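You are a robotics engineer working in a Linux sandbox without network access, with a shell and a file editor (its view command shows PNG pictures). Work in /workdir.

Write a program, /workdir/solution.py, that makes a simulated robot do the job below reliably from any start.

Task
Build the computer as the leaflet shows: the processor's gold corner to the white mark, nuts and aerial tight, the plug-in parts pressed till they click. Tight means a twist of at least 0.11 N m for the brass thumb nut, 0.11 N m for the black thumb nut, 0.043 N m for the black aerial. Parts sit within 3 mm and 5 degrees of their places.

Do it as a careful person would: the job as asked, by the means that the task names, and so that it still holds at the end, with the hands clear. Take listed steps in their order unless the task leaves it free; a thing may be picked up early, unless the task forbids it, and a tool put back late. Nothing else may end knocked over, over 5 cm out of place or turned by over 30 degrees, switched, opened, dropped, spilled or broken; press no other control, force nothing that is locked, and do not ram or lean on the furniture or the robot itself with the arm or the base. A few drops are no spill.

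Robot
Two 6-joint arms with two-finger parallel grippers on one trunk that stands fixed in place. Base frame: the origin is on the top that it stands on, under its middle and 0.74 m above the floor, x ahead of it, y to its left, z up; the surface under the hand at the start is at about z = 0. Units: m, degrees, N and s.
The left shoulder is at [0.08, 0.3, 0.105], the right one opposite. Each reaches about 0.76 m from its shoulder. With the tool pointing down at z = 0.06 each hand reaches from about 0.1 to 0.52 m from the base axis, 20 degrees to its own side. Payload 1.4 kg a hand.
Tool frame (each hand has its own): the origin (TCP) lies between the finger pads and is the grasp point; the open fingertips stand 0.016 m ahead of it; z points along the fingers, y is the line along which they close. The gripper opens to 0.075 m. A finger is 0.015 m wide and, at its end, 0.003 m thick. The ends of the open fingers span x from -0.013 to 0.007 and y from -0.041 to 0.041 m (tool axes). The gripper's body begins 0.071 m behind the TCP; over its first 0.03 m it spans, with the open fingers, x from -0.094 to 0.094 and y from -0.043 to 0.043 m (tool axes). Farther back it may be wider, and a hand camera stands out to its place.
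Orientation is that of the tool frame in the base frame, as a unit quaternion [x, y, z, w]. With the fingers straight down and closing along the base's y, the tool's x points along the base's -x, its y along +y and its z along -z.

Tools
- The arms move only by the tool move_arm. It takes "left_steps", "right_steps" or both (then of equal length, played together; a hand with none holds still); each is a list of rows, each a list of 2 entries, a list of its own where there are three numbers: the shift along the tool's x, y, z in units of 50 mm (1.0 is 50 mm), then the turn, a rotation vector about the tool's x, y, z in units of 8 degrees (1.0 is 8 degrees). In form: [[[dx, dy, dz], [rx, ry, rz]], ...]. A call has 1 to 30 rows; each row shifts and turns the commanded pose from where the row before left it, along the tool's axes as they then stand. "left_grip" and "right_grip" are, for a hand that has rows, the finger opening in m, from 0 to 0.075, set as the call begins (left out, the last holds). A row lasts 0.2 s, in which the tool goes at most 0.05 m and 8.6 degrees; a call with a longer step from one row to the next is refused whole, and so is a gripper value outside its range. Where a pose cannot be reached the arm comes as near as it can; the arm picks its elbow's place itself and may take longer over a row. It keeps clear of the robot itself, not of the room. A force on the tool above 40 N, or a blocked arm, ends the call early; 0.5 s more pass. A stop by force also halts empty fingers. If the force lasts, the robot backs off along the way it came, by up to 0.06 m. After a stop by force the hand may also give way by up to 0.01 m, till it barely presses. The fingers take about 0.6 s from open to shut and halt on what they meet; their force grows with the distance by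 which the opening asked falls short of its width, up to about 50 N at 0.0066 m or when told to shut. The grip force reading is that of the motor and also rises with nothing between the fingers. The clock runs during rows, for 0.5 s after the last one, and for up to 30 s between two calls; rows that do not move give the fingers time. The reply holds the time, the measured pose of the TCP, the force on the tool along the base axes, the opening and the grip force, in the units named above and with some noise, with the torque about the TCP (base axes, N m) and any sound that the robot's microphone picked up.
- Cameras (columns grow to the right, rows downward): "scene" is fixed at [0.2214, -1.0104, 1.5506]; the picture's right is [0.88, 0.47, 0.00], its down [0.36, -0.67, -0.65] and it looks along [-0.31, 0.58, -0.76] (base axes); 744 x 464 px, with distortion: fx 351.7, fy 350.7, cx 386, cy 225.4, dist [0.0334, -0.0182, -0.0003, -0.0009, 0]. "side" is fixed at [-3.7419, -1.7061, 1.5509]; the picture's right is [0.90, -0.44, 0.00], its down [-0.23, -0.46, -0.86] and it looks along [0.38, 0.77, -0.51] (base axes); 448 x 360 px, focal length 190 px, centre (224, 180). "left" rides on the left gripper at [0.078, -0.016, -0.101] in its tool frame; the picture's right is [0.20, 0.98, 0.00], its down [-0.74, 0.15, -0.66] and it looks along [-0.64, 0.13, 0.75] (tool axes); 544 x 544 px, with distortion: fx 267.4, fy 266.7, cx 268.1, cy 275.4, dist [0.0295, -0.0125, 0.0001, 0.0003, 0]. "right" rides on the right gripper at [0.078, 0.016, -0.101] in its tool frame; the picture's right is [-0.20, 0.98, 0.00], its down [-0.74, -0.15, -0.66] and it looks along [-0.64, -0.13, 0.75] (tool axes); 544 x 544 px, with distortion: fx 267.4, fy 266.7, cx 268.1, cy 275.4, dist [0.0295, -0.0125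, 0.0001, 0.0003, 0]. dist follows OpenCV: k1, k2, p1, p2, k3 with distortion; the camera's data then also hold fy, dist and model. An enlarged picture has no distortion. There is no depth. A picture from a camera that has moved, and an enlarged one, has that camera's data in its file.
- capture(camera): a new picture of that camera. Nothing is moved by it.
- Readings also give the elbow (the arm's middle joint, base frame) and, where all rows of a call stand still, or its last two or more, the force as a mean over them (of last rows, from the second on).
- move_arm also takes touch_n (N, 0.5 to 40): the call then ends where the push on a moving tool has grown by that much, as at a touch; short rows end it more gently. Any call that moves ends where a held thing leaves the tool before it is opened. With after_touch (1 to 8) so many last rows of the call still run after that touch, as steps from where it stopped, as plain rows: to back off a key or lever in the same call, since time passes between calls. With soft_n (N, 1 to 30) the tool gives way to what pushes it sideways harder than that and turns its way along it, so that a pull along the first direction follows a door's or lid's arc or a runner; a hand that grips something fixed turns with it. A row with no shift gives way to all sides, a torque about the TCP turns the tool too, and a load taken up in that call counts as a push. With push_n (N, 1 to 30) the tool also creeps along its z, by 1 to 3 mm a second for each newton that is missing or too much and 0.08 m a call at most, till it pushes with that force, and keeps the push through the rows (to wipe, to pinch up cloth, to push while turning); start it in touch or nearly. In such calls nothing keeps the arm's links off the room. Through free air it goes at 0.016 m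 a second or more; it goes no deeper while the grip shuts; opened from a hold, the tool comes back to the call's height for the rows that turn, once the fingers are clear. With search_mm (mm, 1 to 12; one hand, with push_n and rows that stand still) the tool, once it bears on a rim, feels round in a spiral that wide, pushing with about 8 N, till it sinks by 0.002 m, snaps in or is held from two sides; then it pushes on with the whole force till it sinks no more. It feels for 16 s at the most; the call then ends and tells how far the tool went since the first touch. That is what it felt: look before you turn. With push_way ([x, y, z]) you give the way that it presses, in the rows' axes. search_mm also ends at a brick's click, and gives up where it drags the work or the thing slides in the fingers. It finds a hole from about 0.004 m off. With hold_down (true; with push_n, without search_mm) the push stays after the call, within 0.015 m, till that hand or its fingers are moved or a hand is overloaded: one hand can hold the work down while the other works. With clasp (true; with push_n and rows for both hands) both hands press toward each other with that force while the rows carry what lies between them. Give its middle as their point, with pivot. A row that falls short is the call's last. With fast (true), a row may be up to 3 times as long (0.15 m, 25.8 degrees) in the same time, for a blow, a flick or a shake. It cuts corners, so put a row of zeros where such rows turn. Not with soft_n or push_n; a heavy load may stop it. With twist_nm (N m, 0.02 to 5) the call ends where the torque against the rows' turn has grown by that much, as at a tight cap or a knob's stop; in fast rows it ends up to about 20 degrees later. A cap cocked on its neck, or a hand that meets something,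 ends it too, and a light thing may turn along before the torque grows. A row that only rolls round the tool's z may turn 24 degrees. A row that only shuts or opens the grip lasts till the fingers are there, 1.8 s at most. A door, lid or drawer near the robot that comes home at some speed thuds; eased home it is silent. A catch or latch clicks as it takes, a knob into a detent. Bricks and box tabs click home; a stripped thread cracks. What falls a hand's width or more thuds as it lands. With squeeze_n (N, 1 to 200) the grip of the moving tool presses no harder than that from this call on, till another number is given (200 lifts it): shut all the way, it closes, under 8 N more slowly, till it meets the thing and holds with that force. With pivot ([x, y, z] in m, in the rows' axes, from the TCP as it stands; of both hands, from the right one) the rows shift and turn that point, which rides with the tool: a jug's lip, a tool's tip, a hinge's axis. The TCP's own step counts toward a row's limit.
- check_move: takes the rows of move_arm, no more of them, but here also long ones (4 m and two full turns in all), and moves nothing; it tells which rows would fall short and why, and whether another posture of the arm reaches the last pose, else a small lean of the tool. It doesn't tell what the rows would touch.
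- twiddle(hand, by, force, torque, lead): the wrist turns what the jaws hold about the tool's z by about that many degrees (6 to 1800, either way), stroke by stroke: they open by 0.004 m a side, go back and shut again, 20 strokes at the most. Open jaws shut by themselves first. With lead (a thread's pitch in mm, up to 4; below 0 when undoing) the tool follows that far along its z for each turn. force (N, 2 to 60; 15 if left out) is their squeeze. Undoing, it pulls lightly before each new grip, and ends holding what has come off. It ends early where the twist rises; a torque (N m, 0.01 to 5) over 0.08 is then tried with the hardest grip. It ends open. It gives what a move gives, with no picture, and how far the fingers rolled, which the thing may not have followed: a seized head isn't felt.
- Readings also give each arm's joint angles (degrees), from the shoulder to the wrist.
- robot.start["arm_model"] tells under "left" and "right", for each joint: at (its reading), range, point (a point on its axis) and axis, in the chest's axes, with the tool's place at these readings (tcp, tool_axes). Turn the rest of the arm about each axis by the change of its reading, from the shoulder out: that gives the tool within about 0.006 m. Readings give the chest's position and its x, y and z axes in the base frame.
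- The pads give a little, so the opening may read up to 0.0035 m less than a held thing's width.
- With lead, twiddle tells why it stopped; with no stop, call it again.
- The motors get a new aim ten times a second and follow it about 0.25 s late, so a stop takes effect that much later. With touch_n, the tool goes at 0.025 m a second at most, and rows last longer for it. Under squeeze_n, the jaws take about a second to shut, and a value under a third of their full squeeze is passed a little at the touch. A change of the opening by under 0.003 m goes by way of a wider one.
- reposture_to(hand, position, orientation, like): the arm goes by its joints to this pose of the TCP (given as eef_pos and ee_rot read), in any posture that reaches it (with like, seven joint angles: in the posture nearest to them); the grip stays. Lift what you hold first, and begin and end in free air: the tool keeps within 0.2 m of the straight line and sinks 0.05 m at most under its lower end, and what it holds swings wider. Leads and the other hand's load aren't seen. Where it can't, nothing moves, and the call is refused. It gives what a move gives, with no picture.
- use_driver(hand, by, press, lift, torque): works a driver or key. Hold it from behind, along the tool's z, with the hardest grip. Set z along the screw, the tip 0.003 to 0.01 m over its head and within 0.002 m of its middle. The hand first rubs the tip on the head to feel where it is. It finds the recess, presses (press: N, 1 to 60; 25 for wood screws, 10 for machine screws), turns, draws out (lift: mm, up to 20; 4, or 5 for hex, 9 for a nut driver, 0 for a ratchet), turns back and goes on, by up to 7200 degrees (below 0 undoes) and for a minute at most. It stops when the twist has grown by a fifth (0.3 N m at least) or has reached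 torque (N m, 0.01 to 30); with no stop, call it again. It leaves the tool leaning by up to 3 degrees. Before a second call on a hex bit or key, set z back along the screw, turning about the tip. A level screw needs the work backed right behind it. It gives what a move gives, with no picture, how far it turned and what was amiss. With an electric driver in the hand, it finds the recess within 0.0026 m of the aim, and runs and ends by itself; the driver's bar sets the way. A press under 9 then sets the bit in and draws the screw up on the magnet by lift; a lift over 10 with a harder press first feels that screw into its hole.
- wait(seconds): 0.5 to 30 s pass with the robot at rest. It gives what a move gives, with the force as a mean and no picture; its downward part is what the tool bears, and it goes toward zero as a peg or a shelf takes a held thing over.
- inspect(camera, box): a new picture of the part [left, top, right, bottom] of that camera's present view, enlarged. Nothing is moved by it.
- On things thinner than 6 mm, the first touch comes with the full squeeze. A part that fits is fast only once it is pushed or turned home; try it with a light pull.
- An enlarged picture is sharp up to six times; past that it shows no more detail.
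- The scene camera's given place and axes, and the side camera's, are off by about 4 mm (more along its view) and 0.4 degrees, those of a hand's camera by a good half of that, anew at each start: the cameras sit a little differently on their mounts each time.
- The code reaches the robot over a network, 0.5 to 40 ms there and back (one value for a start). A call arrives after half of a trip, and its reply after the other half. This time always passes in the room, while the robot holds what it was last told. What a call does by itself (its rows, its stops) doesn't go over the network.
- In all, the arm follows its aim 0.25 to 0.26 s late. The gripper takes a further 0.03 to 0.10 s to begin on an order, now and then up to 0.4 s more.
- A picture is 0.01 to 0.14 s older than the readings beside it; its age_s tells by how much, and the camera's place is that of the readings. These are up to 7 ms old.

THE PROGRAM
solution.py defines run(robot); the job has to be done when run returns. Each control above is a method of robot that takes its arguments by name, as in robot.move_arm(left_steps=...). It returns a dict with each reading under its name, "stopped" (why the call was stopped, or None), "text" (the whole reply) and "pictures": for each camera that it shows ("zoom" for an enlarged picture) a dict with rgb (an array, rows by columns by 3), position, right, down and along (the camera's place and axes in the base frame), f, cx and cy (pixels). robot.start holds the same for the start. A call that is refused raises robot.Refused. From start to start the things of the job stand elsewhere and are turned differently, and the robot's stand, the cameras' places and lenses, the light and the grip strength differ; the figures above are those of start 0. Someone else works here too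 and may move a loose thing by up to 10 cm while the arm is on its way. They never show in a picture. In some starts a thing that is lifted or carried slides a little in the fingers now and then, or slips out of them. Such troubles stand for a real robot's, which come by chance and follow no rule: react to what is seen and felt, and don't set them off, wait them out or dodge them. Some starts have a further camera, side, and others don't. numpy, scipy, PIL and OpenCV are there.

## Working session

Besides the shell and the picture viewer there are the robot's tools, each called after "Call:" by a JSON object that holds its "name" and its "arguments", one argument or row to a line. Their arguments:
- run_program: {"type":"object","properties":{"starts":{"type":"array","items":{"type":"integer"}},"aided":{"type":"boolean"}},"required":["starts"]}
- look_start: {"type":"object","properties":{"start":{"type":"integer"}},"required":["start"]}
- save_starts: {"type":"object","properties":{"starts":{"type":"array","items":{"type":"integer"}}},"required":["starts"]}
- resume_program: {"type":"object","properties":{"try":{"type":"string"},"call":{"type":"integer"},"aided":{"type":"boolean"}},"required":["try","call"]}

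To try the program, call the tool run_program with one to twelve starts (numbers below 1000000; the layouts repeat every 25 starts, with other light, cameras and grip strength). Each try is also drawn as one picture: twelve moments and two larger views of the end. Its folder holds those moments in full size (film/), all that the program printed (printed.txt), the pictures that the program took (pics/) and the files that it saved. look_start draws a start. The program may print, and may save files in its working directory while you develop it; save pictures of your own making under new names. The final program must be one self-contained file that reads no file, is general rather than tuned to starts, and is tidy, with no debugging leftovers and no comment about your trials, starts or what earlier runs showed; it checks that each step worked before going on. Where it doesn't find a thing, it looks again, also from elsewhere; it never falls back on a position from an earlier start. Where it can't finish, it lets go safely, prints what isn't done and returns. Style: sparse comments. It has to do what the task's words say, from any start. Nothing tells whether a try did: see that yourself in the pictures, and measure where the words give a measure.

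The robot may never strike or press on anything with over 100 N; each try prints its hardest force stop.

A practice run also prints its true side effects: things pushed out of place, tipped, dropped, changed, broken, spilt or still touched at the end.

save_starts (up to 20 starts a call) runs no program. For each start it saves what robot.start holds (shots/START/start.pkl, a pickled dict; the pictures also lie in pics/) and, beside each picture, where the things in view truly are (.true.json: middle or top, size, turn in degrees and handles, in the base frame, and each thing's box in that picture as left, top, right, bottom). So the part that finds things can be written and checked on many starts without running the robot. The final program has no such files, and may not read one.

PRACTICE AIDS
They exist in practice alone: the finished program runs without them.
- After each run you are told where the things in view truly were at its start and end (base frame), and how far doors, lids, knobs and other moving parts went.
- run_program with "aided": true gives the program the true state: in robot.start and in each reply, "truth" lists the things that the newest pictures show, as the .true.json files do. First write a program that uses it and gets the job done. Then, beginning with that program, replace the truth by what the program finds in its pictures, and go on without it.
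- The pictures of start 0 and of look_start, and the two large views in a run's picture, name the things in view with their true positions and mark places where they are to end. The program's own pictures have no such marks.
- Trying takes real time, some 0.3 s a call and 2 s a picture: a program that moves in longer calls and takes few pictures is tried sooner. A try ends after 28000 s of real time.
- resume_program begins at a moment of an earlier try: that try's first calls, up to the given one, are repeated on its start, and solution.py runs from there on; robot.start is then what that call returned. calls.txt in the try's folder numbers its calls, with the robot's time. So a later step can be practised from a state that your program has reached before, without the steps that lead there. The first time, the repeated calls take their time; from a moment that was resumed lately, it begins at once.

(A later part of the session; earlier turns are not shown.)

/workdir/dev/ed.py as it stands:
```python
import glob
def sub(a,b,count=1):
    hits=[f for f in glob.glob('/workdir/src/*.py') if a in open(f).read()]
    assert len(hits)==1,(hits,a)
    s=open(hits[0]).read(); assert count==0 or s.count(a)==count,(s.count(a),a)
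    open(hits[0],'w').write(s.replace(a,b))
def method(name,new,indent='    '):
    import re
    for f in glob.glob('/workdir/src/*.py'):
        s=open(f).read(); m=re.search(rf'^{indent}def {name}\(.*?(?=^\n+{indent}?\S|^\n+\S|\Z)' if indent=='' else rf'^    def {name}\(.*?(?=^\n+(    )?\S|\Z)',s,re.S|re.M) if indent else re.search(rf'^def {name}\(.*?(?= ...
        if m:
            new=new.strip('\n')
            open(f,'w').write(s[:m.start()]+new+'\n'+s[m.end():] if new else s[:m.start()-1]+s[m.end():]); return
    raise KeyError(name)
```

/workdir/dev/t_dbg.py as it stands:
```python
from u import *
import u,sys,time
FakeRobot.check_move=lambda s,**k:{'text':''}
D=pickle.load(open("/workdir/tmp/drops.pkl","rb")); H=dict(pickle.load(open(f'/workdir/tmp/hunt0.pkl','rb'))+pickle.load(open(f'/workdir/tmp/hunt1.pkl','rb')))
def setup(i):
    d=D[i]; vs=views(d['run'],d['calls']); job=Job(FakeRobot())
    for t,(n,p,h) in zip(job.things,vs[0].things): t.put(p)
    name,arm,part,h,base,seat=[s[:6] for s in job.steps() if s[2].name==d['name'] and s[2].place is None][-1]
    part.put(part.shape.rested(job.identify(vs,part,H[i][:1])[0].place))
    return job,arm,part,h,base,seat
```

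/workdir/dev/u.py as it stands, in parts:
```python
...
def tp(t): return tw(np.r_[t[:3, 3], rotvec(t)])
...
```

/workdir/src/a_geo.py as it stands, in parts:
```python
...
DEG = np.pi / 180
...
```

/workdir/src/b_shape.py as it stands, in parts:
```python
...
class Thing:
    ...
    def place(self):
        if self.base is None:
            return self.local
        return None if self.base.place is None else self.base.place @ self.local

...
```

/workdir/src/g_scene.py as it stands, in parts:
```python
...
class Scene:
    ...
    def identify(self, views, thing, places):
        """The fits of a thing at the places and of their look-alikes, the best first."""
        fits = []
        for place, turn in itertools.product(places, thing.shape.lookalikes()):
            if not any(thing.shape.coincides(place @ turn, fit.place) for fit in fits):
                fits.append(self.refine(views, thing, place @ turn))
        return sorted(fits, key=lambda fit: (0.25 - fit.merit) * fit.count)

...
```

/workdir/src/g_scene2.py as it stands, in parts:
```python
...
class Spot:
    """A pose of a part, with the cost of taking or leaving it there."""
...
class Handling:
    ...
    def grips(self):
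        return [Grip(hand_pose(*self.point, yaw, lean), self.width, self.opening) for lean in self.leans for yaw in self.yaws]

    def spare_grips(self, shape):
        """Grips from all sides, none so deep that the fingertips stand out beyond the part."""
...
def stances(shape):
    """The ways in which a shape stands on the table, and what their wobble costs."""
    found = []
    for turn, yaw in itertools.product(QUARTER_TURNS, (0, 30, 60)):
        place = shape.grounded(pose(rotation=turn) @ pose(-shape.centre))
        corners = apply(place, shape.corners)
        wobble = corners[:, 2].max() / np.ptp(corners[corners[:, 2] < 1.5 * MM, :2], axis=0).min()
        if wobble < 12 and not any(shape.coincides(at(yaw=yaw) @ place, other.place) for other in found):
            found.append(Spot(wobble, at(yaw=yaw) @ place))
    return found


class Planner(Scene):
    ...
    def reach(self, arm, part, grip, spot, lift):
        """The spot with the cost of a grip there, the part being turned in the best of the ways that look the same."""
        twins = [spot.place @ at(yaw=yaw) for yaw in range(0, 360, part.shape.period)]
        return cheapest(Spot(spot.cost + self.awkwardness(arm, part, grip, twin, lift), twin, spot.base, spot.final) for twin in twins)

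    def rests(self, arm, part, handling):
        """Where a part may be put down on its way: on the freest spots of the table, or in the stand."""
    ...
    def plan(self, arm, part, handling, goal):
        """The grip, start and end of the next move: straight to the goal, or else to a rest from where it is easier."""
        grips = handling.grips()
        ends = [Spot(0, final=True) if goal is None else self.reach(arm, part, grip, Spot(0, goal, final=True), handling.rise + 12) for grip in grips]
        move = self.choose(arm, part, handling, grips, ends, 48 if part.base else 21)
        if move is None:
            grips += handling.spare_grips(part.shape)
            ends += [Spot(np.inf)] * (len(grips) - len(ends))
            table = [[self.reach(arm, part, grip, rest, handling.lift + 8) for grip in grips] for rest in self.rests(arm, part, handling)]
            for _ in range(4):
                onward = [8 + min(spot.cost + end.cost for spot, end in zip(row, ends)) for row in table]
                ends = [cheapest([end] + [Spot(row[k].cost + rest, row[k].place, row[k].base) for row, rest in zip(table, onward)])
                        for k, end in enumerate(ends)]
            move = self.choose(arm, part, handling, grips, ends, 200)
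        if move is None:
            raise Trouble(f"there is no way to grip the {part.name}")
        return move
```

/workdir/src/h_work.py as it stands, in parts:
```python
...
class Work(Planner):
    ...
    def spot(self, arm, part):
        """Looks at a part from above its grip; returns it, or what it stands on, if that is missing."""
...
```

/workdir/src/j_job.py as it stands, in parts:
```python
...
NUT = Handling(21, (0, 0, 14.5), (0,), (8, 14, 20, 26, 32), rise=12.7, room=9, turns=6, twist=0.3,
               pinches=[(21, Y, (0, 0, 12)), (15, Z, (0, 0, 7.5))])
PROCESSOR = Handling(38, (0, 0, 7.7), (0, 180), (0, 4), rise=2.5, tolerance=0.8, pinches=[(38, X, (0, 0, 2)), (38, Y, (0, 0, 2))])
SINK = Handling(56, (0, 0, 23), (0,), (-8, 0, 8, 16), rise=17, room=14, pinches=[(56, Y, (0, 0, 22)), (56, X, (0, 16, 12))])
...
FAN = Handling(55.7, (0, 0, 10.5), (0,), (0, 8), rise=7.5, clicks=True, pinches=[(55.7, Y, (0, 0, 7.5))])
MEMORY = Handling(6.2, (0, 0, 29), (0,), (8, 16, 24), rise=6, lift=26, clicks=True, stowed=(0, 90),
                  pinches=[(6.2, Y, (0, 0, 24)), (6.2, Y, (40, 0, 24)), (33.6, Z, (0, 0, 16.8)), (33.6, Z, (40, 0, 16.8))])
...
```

```bash
cd /workdir && ./py <<'E'
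from t_dbg import *
for i in (0,8):
    job,arm,part,h,base,seat=setup(i)
    print([round(job.reach(arm,part,g,Spot(0,base.place@seat),18).cost,1) for g in h.grips()])
    G=h.spare_grips(part.shape)
    R=job.rests(arm,part,h)
    for r in R[:18] if i==0 else R[:36:3]: print(tp(r.place)[:3].round(),r.place[2,:3].round(),round(r.cost),[(k,round(c)) for k,g in enumerate(G) for c in [job.reach(arm,part,g,r,34).cost] if c<np.inf and (100<k<160 or i)])
E
```

```text
[np.float64(0.9), np.float64(0.9), np.float64(1.0)]
[ 145. -535.   34.] [ 0.  0. -1.] 8 []
[ 145. -535.   34.] [ 0.  0. -1.] 8 []
[ 145. -535.   34.] [ 0.  0. -1.] 8 []
[ 151. -551.    3.] [0. 1. 0.] 3 [(101, 3), (102, 3), (103, 4), (104, 6), (112, 4), (113, 4), (114, 3), (115, 3), (116, 3), (117, 4), (118, 6), (126, 4), (127, 4), (128, 3), (129, 3), (130, 3), (131, 4), (132, 9), (140, 4), (141, 4), (142, 3), (143, 3), (144, 3), (145, 4), (146, 9), (154, 4), (155, 4), (156, 3), (157, 3), (158, 3), (159, 4)]
[ 158. -546.    3.] [0. 1. 0.] 3 [(101, 4), (112, 4), (113, 4), (114, 3), (115, 4), (126, 4), (127, 4), (128, 3), (129, 3), (130, 3), (131, 4), (132, 4), (133, 5), (140, 6), (141, 4), (142, 3), (143, 3), (144, 3), (145, 4), (146, 4), (147, 5), (154, 6), (155, 4), (156, 3), (157, 3), (158, 4)]
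[ 162. -538.    3.] [0. 1. 0.] 3 [(129, 3), (130, 3), (131, 4), (132, 5), (133, 6), (141, 6), (142, 4), (143, 3), (144, 3), (145, 4), (146, 5), (147, 6), (155, 6), (156, 4)]
[ 140. -519.    3.] [0. 1. 0.] 3 [(101, 3), (102, 3), (103, 4), (104, 9), (112, 4), (113, 4), (114, 3), (115, 3), (116, 3), (117, 4), (118, 9), (126, 4), (127, 4), (128, 3), (129, 3), (130, 3), (131, 4), (132, 6), (140, 4), (141, 4), (142, 3), (143, 3), (144, 3), (145, 4), (146, 6), (154, 4), (155, 4), (156, 3), (157, 3), (158, 3), (159, 4)]
[ 133. -524.    3.] [0. 1. 0.] 3 [(101, 3), (102, 3), (103, 4), (104, 4), (105, 5), (112, 6), (113, 4), (114, 3), (115, 3), (116, 3), (117, 4), (118, 4), (119, 5), (126, 6), (127, 4), (128, 3), (129, 4), (140, 4), (141, 4), (142, 3), (143, 4), (154, 4), (155, 4), (156, 3), (157, 3), (158, 3), (159, 4)]
[ 129. -532.    3.] [0. 1. 0.] 3 [(101, 3), (102, 3), (103, 4), (104, 5), (105, 6), (113, 6), (114, 4), (115, 3), (116, 3), (117, 4), (118, 5), (119, 6), (127, 6), (128, 4), (157, 3), (158, 3), (159, 4)]
[ 161. -529.    3.] [0. 1. 0.] 3 [(129, 3), (130, 3), (131, 6), (132, 10), (133, 11), (142, 4), (143, 3), (144, 3), (145, 6), (146, 10), (147, 11), (156, 4)]
[ 156. -522.    3.] [0. 1. 0.] 3 [(129, 3), (130, 3), (131, 4), (132, 7), (133, 8), (141, 6), (142, 4), (143, 3), (144, 3), (145, 4), (146, 7), (147, 8), (155, 6), (156, 4)]
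[ 148. -518.    3.] [0. 1. 0.] 3 [(101, 4), (112, 4), (113, 4), (114, 3), (115, 4), (126, 4), (127, 4), (128, 3), (129, 3), (130, 3), (131, 4), (132, 4), (133, 5), (140, 7), (141, 4), (142, 3), (143, 3), (144, 3), (145, 4), (146, 4), (147, 5), (154, 7), (155, 4), (156, 3), (157, 3), (158, 5)]
[ 130. -541.    3.] [ 0. -1.  0.] 3 [(101, 3), (102, 3), (103, 6), (104, 10), (105, 11), (114, 4), (115, 3), (116, 3), (117, 6), (118, 10), (119, 11), (128, 4), (157, 3), (158, 3), (159, 4)]
[ 135. -548.    3.] [ 0. -1.  0.] 3 [(101, 3), (102, 3), (103, 4), (104, 7), (105, 8), (113, 6), (114, 4), (115, 3), (116, 3), (117, 4), (118, 7), (119, 8), (127, 6), (128, 4), (157, 3), (158, 3), (159, 4)]
[ 142. -551.    3.] [ 0. -1.  0.] 3 [(101, 3), (102, 3), (103, 4), (104, 4), (105, 5), (112, 7), (113, 4), (114, 3), (115, 3), (116, 3), (117, 4), (118, 4), (119, 5), (126, 7), (127, 4), (128, 3), (129, 4), (140, 4), (141, 4), (142, 3), (143, 4), (154, 4), (155, 4), (156, 3), (157, 3), (158, 3), (159, 4)]
[ 145. -535.   34.] [ 0.  0. -1.] 8 []
[ 145. -535.   34.] [ 0.  0. -1.] 8 []
[ 145. -535.   34.] [ 0.  0. -1.] 8 []
[np.float64(0.7), np.float64(0.7), np.float64(0.8), np.float64(0.9)]
[ 174. -523.   14.] [1. 0. 0.] 3 [(126, 4), (127, 4), (128, 4), (129, 5), (130, 9), (131, 10)]
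[ 175. -525.    1.] [-1.  0.  0.] 3 [(140, 3), (141, 3), (142, 3), (143, 6), (144, 10), (145, 11)]
[ 116. -544.    1.] [-1.  0.  0.] 3 [(98, 3), (99, 3), (100, 3), (101, 6), (102, 10), (103, 11)]
[ 129. -508.   46.] [ 0. -1.  0.] 9 [(6, 11), (7, 9), (8, 9), (9, 10), (10, 11), (11, 13), (42, 10), (43, 9), (44, 9), (45, 10), (46, 13), (47, 14), (92, 9), (93, 10), (94, 10), (95, 13), (116, 11), (117, 11), (118, 10), (119, 10), (120, 9), (121, 10), (122, 10), (123, 12), (144, 11), (145, 11), (146, 10), (147, 10)]
[ 162. -562.   46.] [ 0. -1.  0.] 9 [(28, 10), (29, 9), (30, 9), (31, 10), (32, 14), (33, 16), (83, 13), (84, 10), (85, 9), (86, 9), (87, 13), (88, 17), (89, 18), (92, 9), (93, 10), (94, 10), (95, 12), (116, 11), (117, 11), (118, 10), (119, 10), (120, 9), (121, 10), (122, 10), (123, 15), (144, 11), (145, 11), (146, 10), (147, 10)]
[ 117. -546.   14.] [1. 0. 0.] 3 [(112, 4), (113, 4), (114, 4), (115, 5), (116, 9), (117, 10)]
[ 136. -505.    1.] [-1.  0.  0.] 3 [(96, 4), (97, 4), (98, 3), (99, 3), (100, 3), (101, 4), (102, 17), (138, 4), (139, 4), (140, 3), (141, 3), (142, 3), (143, 4), (144, 6)]
[ 157. -564.   14.] [1. 0. 0.] 3 [(110, 5), (111, 4), (112, 4), (113, 4), (114, 4), (115, 4), (116, 6), (124, 5), (125, 4), (126, 4), (127, 4), (128, 4), (129, 4), (130, 7)]
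[ 118. -551.   46.] [ 0. -1.  0.] 9 [(3, 11), (4, 11), (5, 10), (6, 10), (7, 9), (8, 10), (9, 10), (10, 11), (11, 13), (25, 11), (26, 11), (27, 10), (28, 10), (29, 9), (30, 10), (31, 10), (40, 10), (41, 10), (42, 9), (43, 9), (44, 9), (45, 10), (46, 11), (47, 14), (82, 10), (83, 10), (84, 9), (85, 9), (86, 9), (87, 10), (92, 9), (93, 9), (94, 10), (95, 12), (96, 15), (119, 10)]
[ 172. -518.   46.] [ 0. -1.  0.] 9 [(3, 11), (4, 11), (5, 10), (6, 10), (7, 9), (8, 10), (9, 10), (10, 11), (25, 11), (26, 11), (27, 10), (28, 10), (29, 9), (30, 10), (31, 10), (32, 16), (40, 10), (41, 10), (42, 9), (43, 9), (44, 9), (45, 10), (46, 11), (82, 10), (83, 10), (84, 9), (85, 9), (86, 9), (87, 10), (88, 15), (120, 9), (121, 9), (122, 10), (123, 14), (124, 16), (147, 10)]
[ 134. -506.   14.] [1. 0. 0.] 3 [(110, 5), (111, 4), (112, 4), (113, 4), (114, 4), (115, 4), (116, 6), (124, 5), (125, 4), (126, 4), (127, 4), (128, 4), (129, 4), (130, 6)]
[ 155. -564.    1.] [-1.  0.  0.] 3 [(96, 4), (97, 4), (98, 3), (99, 3), (100, 3), (101, 4), (102, 6), (138, 4), (139, 4), (140, 3), (141, 3), (142, 3), (143, 4), (144, 10)]
```

```bash
cd /workdir && ./py <<'E'
from ed import *
sub('stowed=(0, 90)','stowed=(0, 90, -90)')
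sub(''',
               pinches=[(21, Y, (0, 0, 12)), (15, Z, (0, 0, 7.5))])''',''', pinches=[(21, Y, (0, 0, 12))])''')
sub('''        if wobble < 12 and not any(''','''        if not any(''')
sub('found.append(Spot(wobble, at','found.append(Spot(wobble if wobble < 12 else 60, at')
sub('onward = [8 + min(spot.cost + end.cost for spot, end in zip(row, ends)) for row in table]','onward = [8 + min(100, *(spot.cost + end.cost for spot, end in zip(row, ends))) for row in table]')
E
./py <<'E'
from t_dbg import *
import cProfile,pstats
job,arm,part,h,base,seat=setup(4)
print(arm.chain.points*1000,arm.chain.axes,arm.chain.home/DEG,arm.chain.tool)
pr=cProfile.Profile(); pr.runcall(job.plan,arm,part,dataclasses.replace(h,leans=(14,)),None); pstats.Stats(pr).sort_stats('cumtime').print_stats(14)
E
```

```text
[[  59.9 -299.9   64.2]
 [  79.9 -299.7  105.1]
 [ 197.5 -299.   341.5]
 [ 449.2 -297.3  358.6]
 [ 486.  -297.1  283.2]
 [ 445.3 -297.2  249.4]] [[ 0.     0.     1.   ]
 [-0.007  1.     0.   ]
 [-0.007  1.     0.   ]
 [-0.007  1.     0.   ]
 [-0.999 -0.007  0.036]
 [-0.036  0.005 -0.999]] [ 0.38 26.46 73.41 82.18 89.71  0.43] [[-0.999  0.001 -0.036  0.397]
 [ 0.001  1.     0.005 -0.296]
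 [ 0.036  0.005 -0.999  0.12 ]
 [ 0.     0.     0.     1.   ]]
choose black nut 21
choose black nut 41.77 [8.35, 0.0, 4.48, 0.0, 132.0, 0.0] [-24.0, 11.0, 121.0, 47.0, 42.0, -91.0] [178.4, -520.16, 10.55, -110.4, -29.58, -110.4]
         16791316 function calls (16693073 primitive calls) in 34.319 seconds

   Ordered by: cumulative time
   List reduced from 189 to 14 due to restriction <14>

   ncalls  tottime  percall  cumtime  percall filename:lineno(function)
        1    0.018    0.018   34.319   34.319 /workdir/src/g_scene2.py:154(plan)
     2452    0.165    0.000   33.398    0.014 /workdir/src/g_scene2.py:108(reach)
     2680    0.002    0.000   32.056    0.012 /workdir/src/g_scene2.py:71(cheapest)
104931/6688    0.087    0.000   32.055    0.005 {built-in method builtins.min}
    61300    0.084    0.000   32.005    0.001 /workdir/src/g_scene2.py:111(<genexpr>)
    58848    0.377    0.000   31.898    0.001 /workdir/src/g_scene2.py:90(awkwardness)
     8364    0.033    0.000   21.990    0.003 /workdir/src/f_arm.py:50(solve)
     8364    0.060    0.000   21.777    0.003 /workdir/src/e_chain.py:79(joints)
     8364    1.769    0.000   21.374    0.003 /workdir/src/e_chain.py:36(inverse)
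    61715    4.064    0.000   11.462    0.000 /workdir/src/e_chain.py:19(links)
     6542    2.142    0.000    9.437    0.001 /workdir/src/b_shape.py:191(clearance)
   364571    4.610    0.000    4.610    0.000 {method 'reduce' of 'numpy.ufunc' objects}
   503704    4.340    0.000    4.340    0.000 {Rodrigues}
   442155    0.459    0.000    4.010    0.000 /workdir/src/a_geo.py:22(rot)
```

```bash
cd /workdir/dev; ( (OMP_NUM_THREADS=1 python t_plan.py 0 0 8 14 26 30 32 40 44 48 50 52 60; OMP_NUM_THREADS=1 python t_plan.py 1 33 35 39 45 59 65) > ../tmp/p0.txt 2>&1 &) ; cd ..; grep -B14 -A3 "passed its limit" runs/022_start2/log.txt | cut -c1-130 | head -40; grep -h -B2 -A1 SLID runs/022*/log.txt | grep held | cut -c1-170; grep -A25 "===== processor" runs/022_start48/log.txt | grep held | cut -c1-170
```

```text
[369]   stroke -120.13 (0.64 0.41 -0.64) 30.0 (-8.3 -4.4 -1.9) 0.06
[370]   stroke 120.0 (-1.47 -1.22 -1.77) 19.2 (-3.2 -1.9 3.3) -0.04
[371]   stroke -120.14 (-1.77 0.62 0.09) 30.0 (-7.7 -7 -2.9) -0.0
[372]   stroke 120.15 (-1.34 -0.69 -0.51) 18.9 (-3.5 -1.6 4.2) -0.02
[373]   stroke -120.49 (0.96 0.63 -0.54) 30.0 (-2.5 -3 -2) -0.06
[374]   stroke 120.6 (-2.41 -1.66 -1.54) 20.4 (-9.2 -5.6 2.1) -0.09
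[375]   stroke -119.88 (0.17 -0.79 -0.51) 30.3 (-4.2 -3.4 -1.3) 0.08
[376]   stroke 119.75 (-1.29 -1.39 -0.21) 19.2 (-2.5 -1.9 3.9) -0.05
[377]   stroke -119.99 (0.57 0.45 0.9) 30.0 (2.7 2.1 0.3) -0.0
[378]   stroke 119.9 (-1.26 -1.31 0.51) 20.0 (-2.7 -1.5 3.7) -0.04
[379]   stroke -119.91 (0.17 1.85 -0.51) 30.0 (2.9 2 0.8) 0.01
[380]   stroke 119.69 (-1.58 -1.07 -3.43) 19.2 (-4.4 -1.9 3.6) -0.05
[381]   stroke -119.81 (-0.15 -0.38 -0.32) 30.0 (5 3.1 0.5) 0.06
[382]   stroke 120.14 (-1.97 -1.53 -1.41) 20.4 (2.5 2.9 6.2) -0.06
[383] >> move_arm 570.9 stopped in row 2 (right hand): the force on the tool passed its limit at 40 N (the readings are from after
[384] >> reposture_to 571.6 None stops so far: 1, the hardest at 40 N
[384] RETRY the right arm was stopped
[385] >> move_arm 572.4 None stops so far: 1, the hardest at 40 N
[1024] held 0.59 (0.24 0.03 0.34 0.03 -0.05 -0.12) 0.8 (-4.54 -0.92 6.1 -0.47 7.63 0.09)
[975] held 0.41 (-1.2 -0.04 -0.83 0.1 -0.13 -0.1) 0.91 (-3.88 0.03 -3.98 0.32 2.08 0.11)
[991] held 0.39 (0.11 -0.07 0.04 0.01 0.02 0.07) 0.61 (-0.84 -0.79 4.78 1.04 -1.98 -0.45)
[330] held 0.55 (0.57 -0.17 0.44 -0.03 0.08 0.22) 0.78 (0.81 -0.54 0.25 -0.82 0.97 0.98)
[334] held 0.55 (0.1 -0.09 0.09 -0.01 -0.05 0.06) 0.79 (0.25 -0.37 -0.2 -0.83 0.83 0.72)
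```

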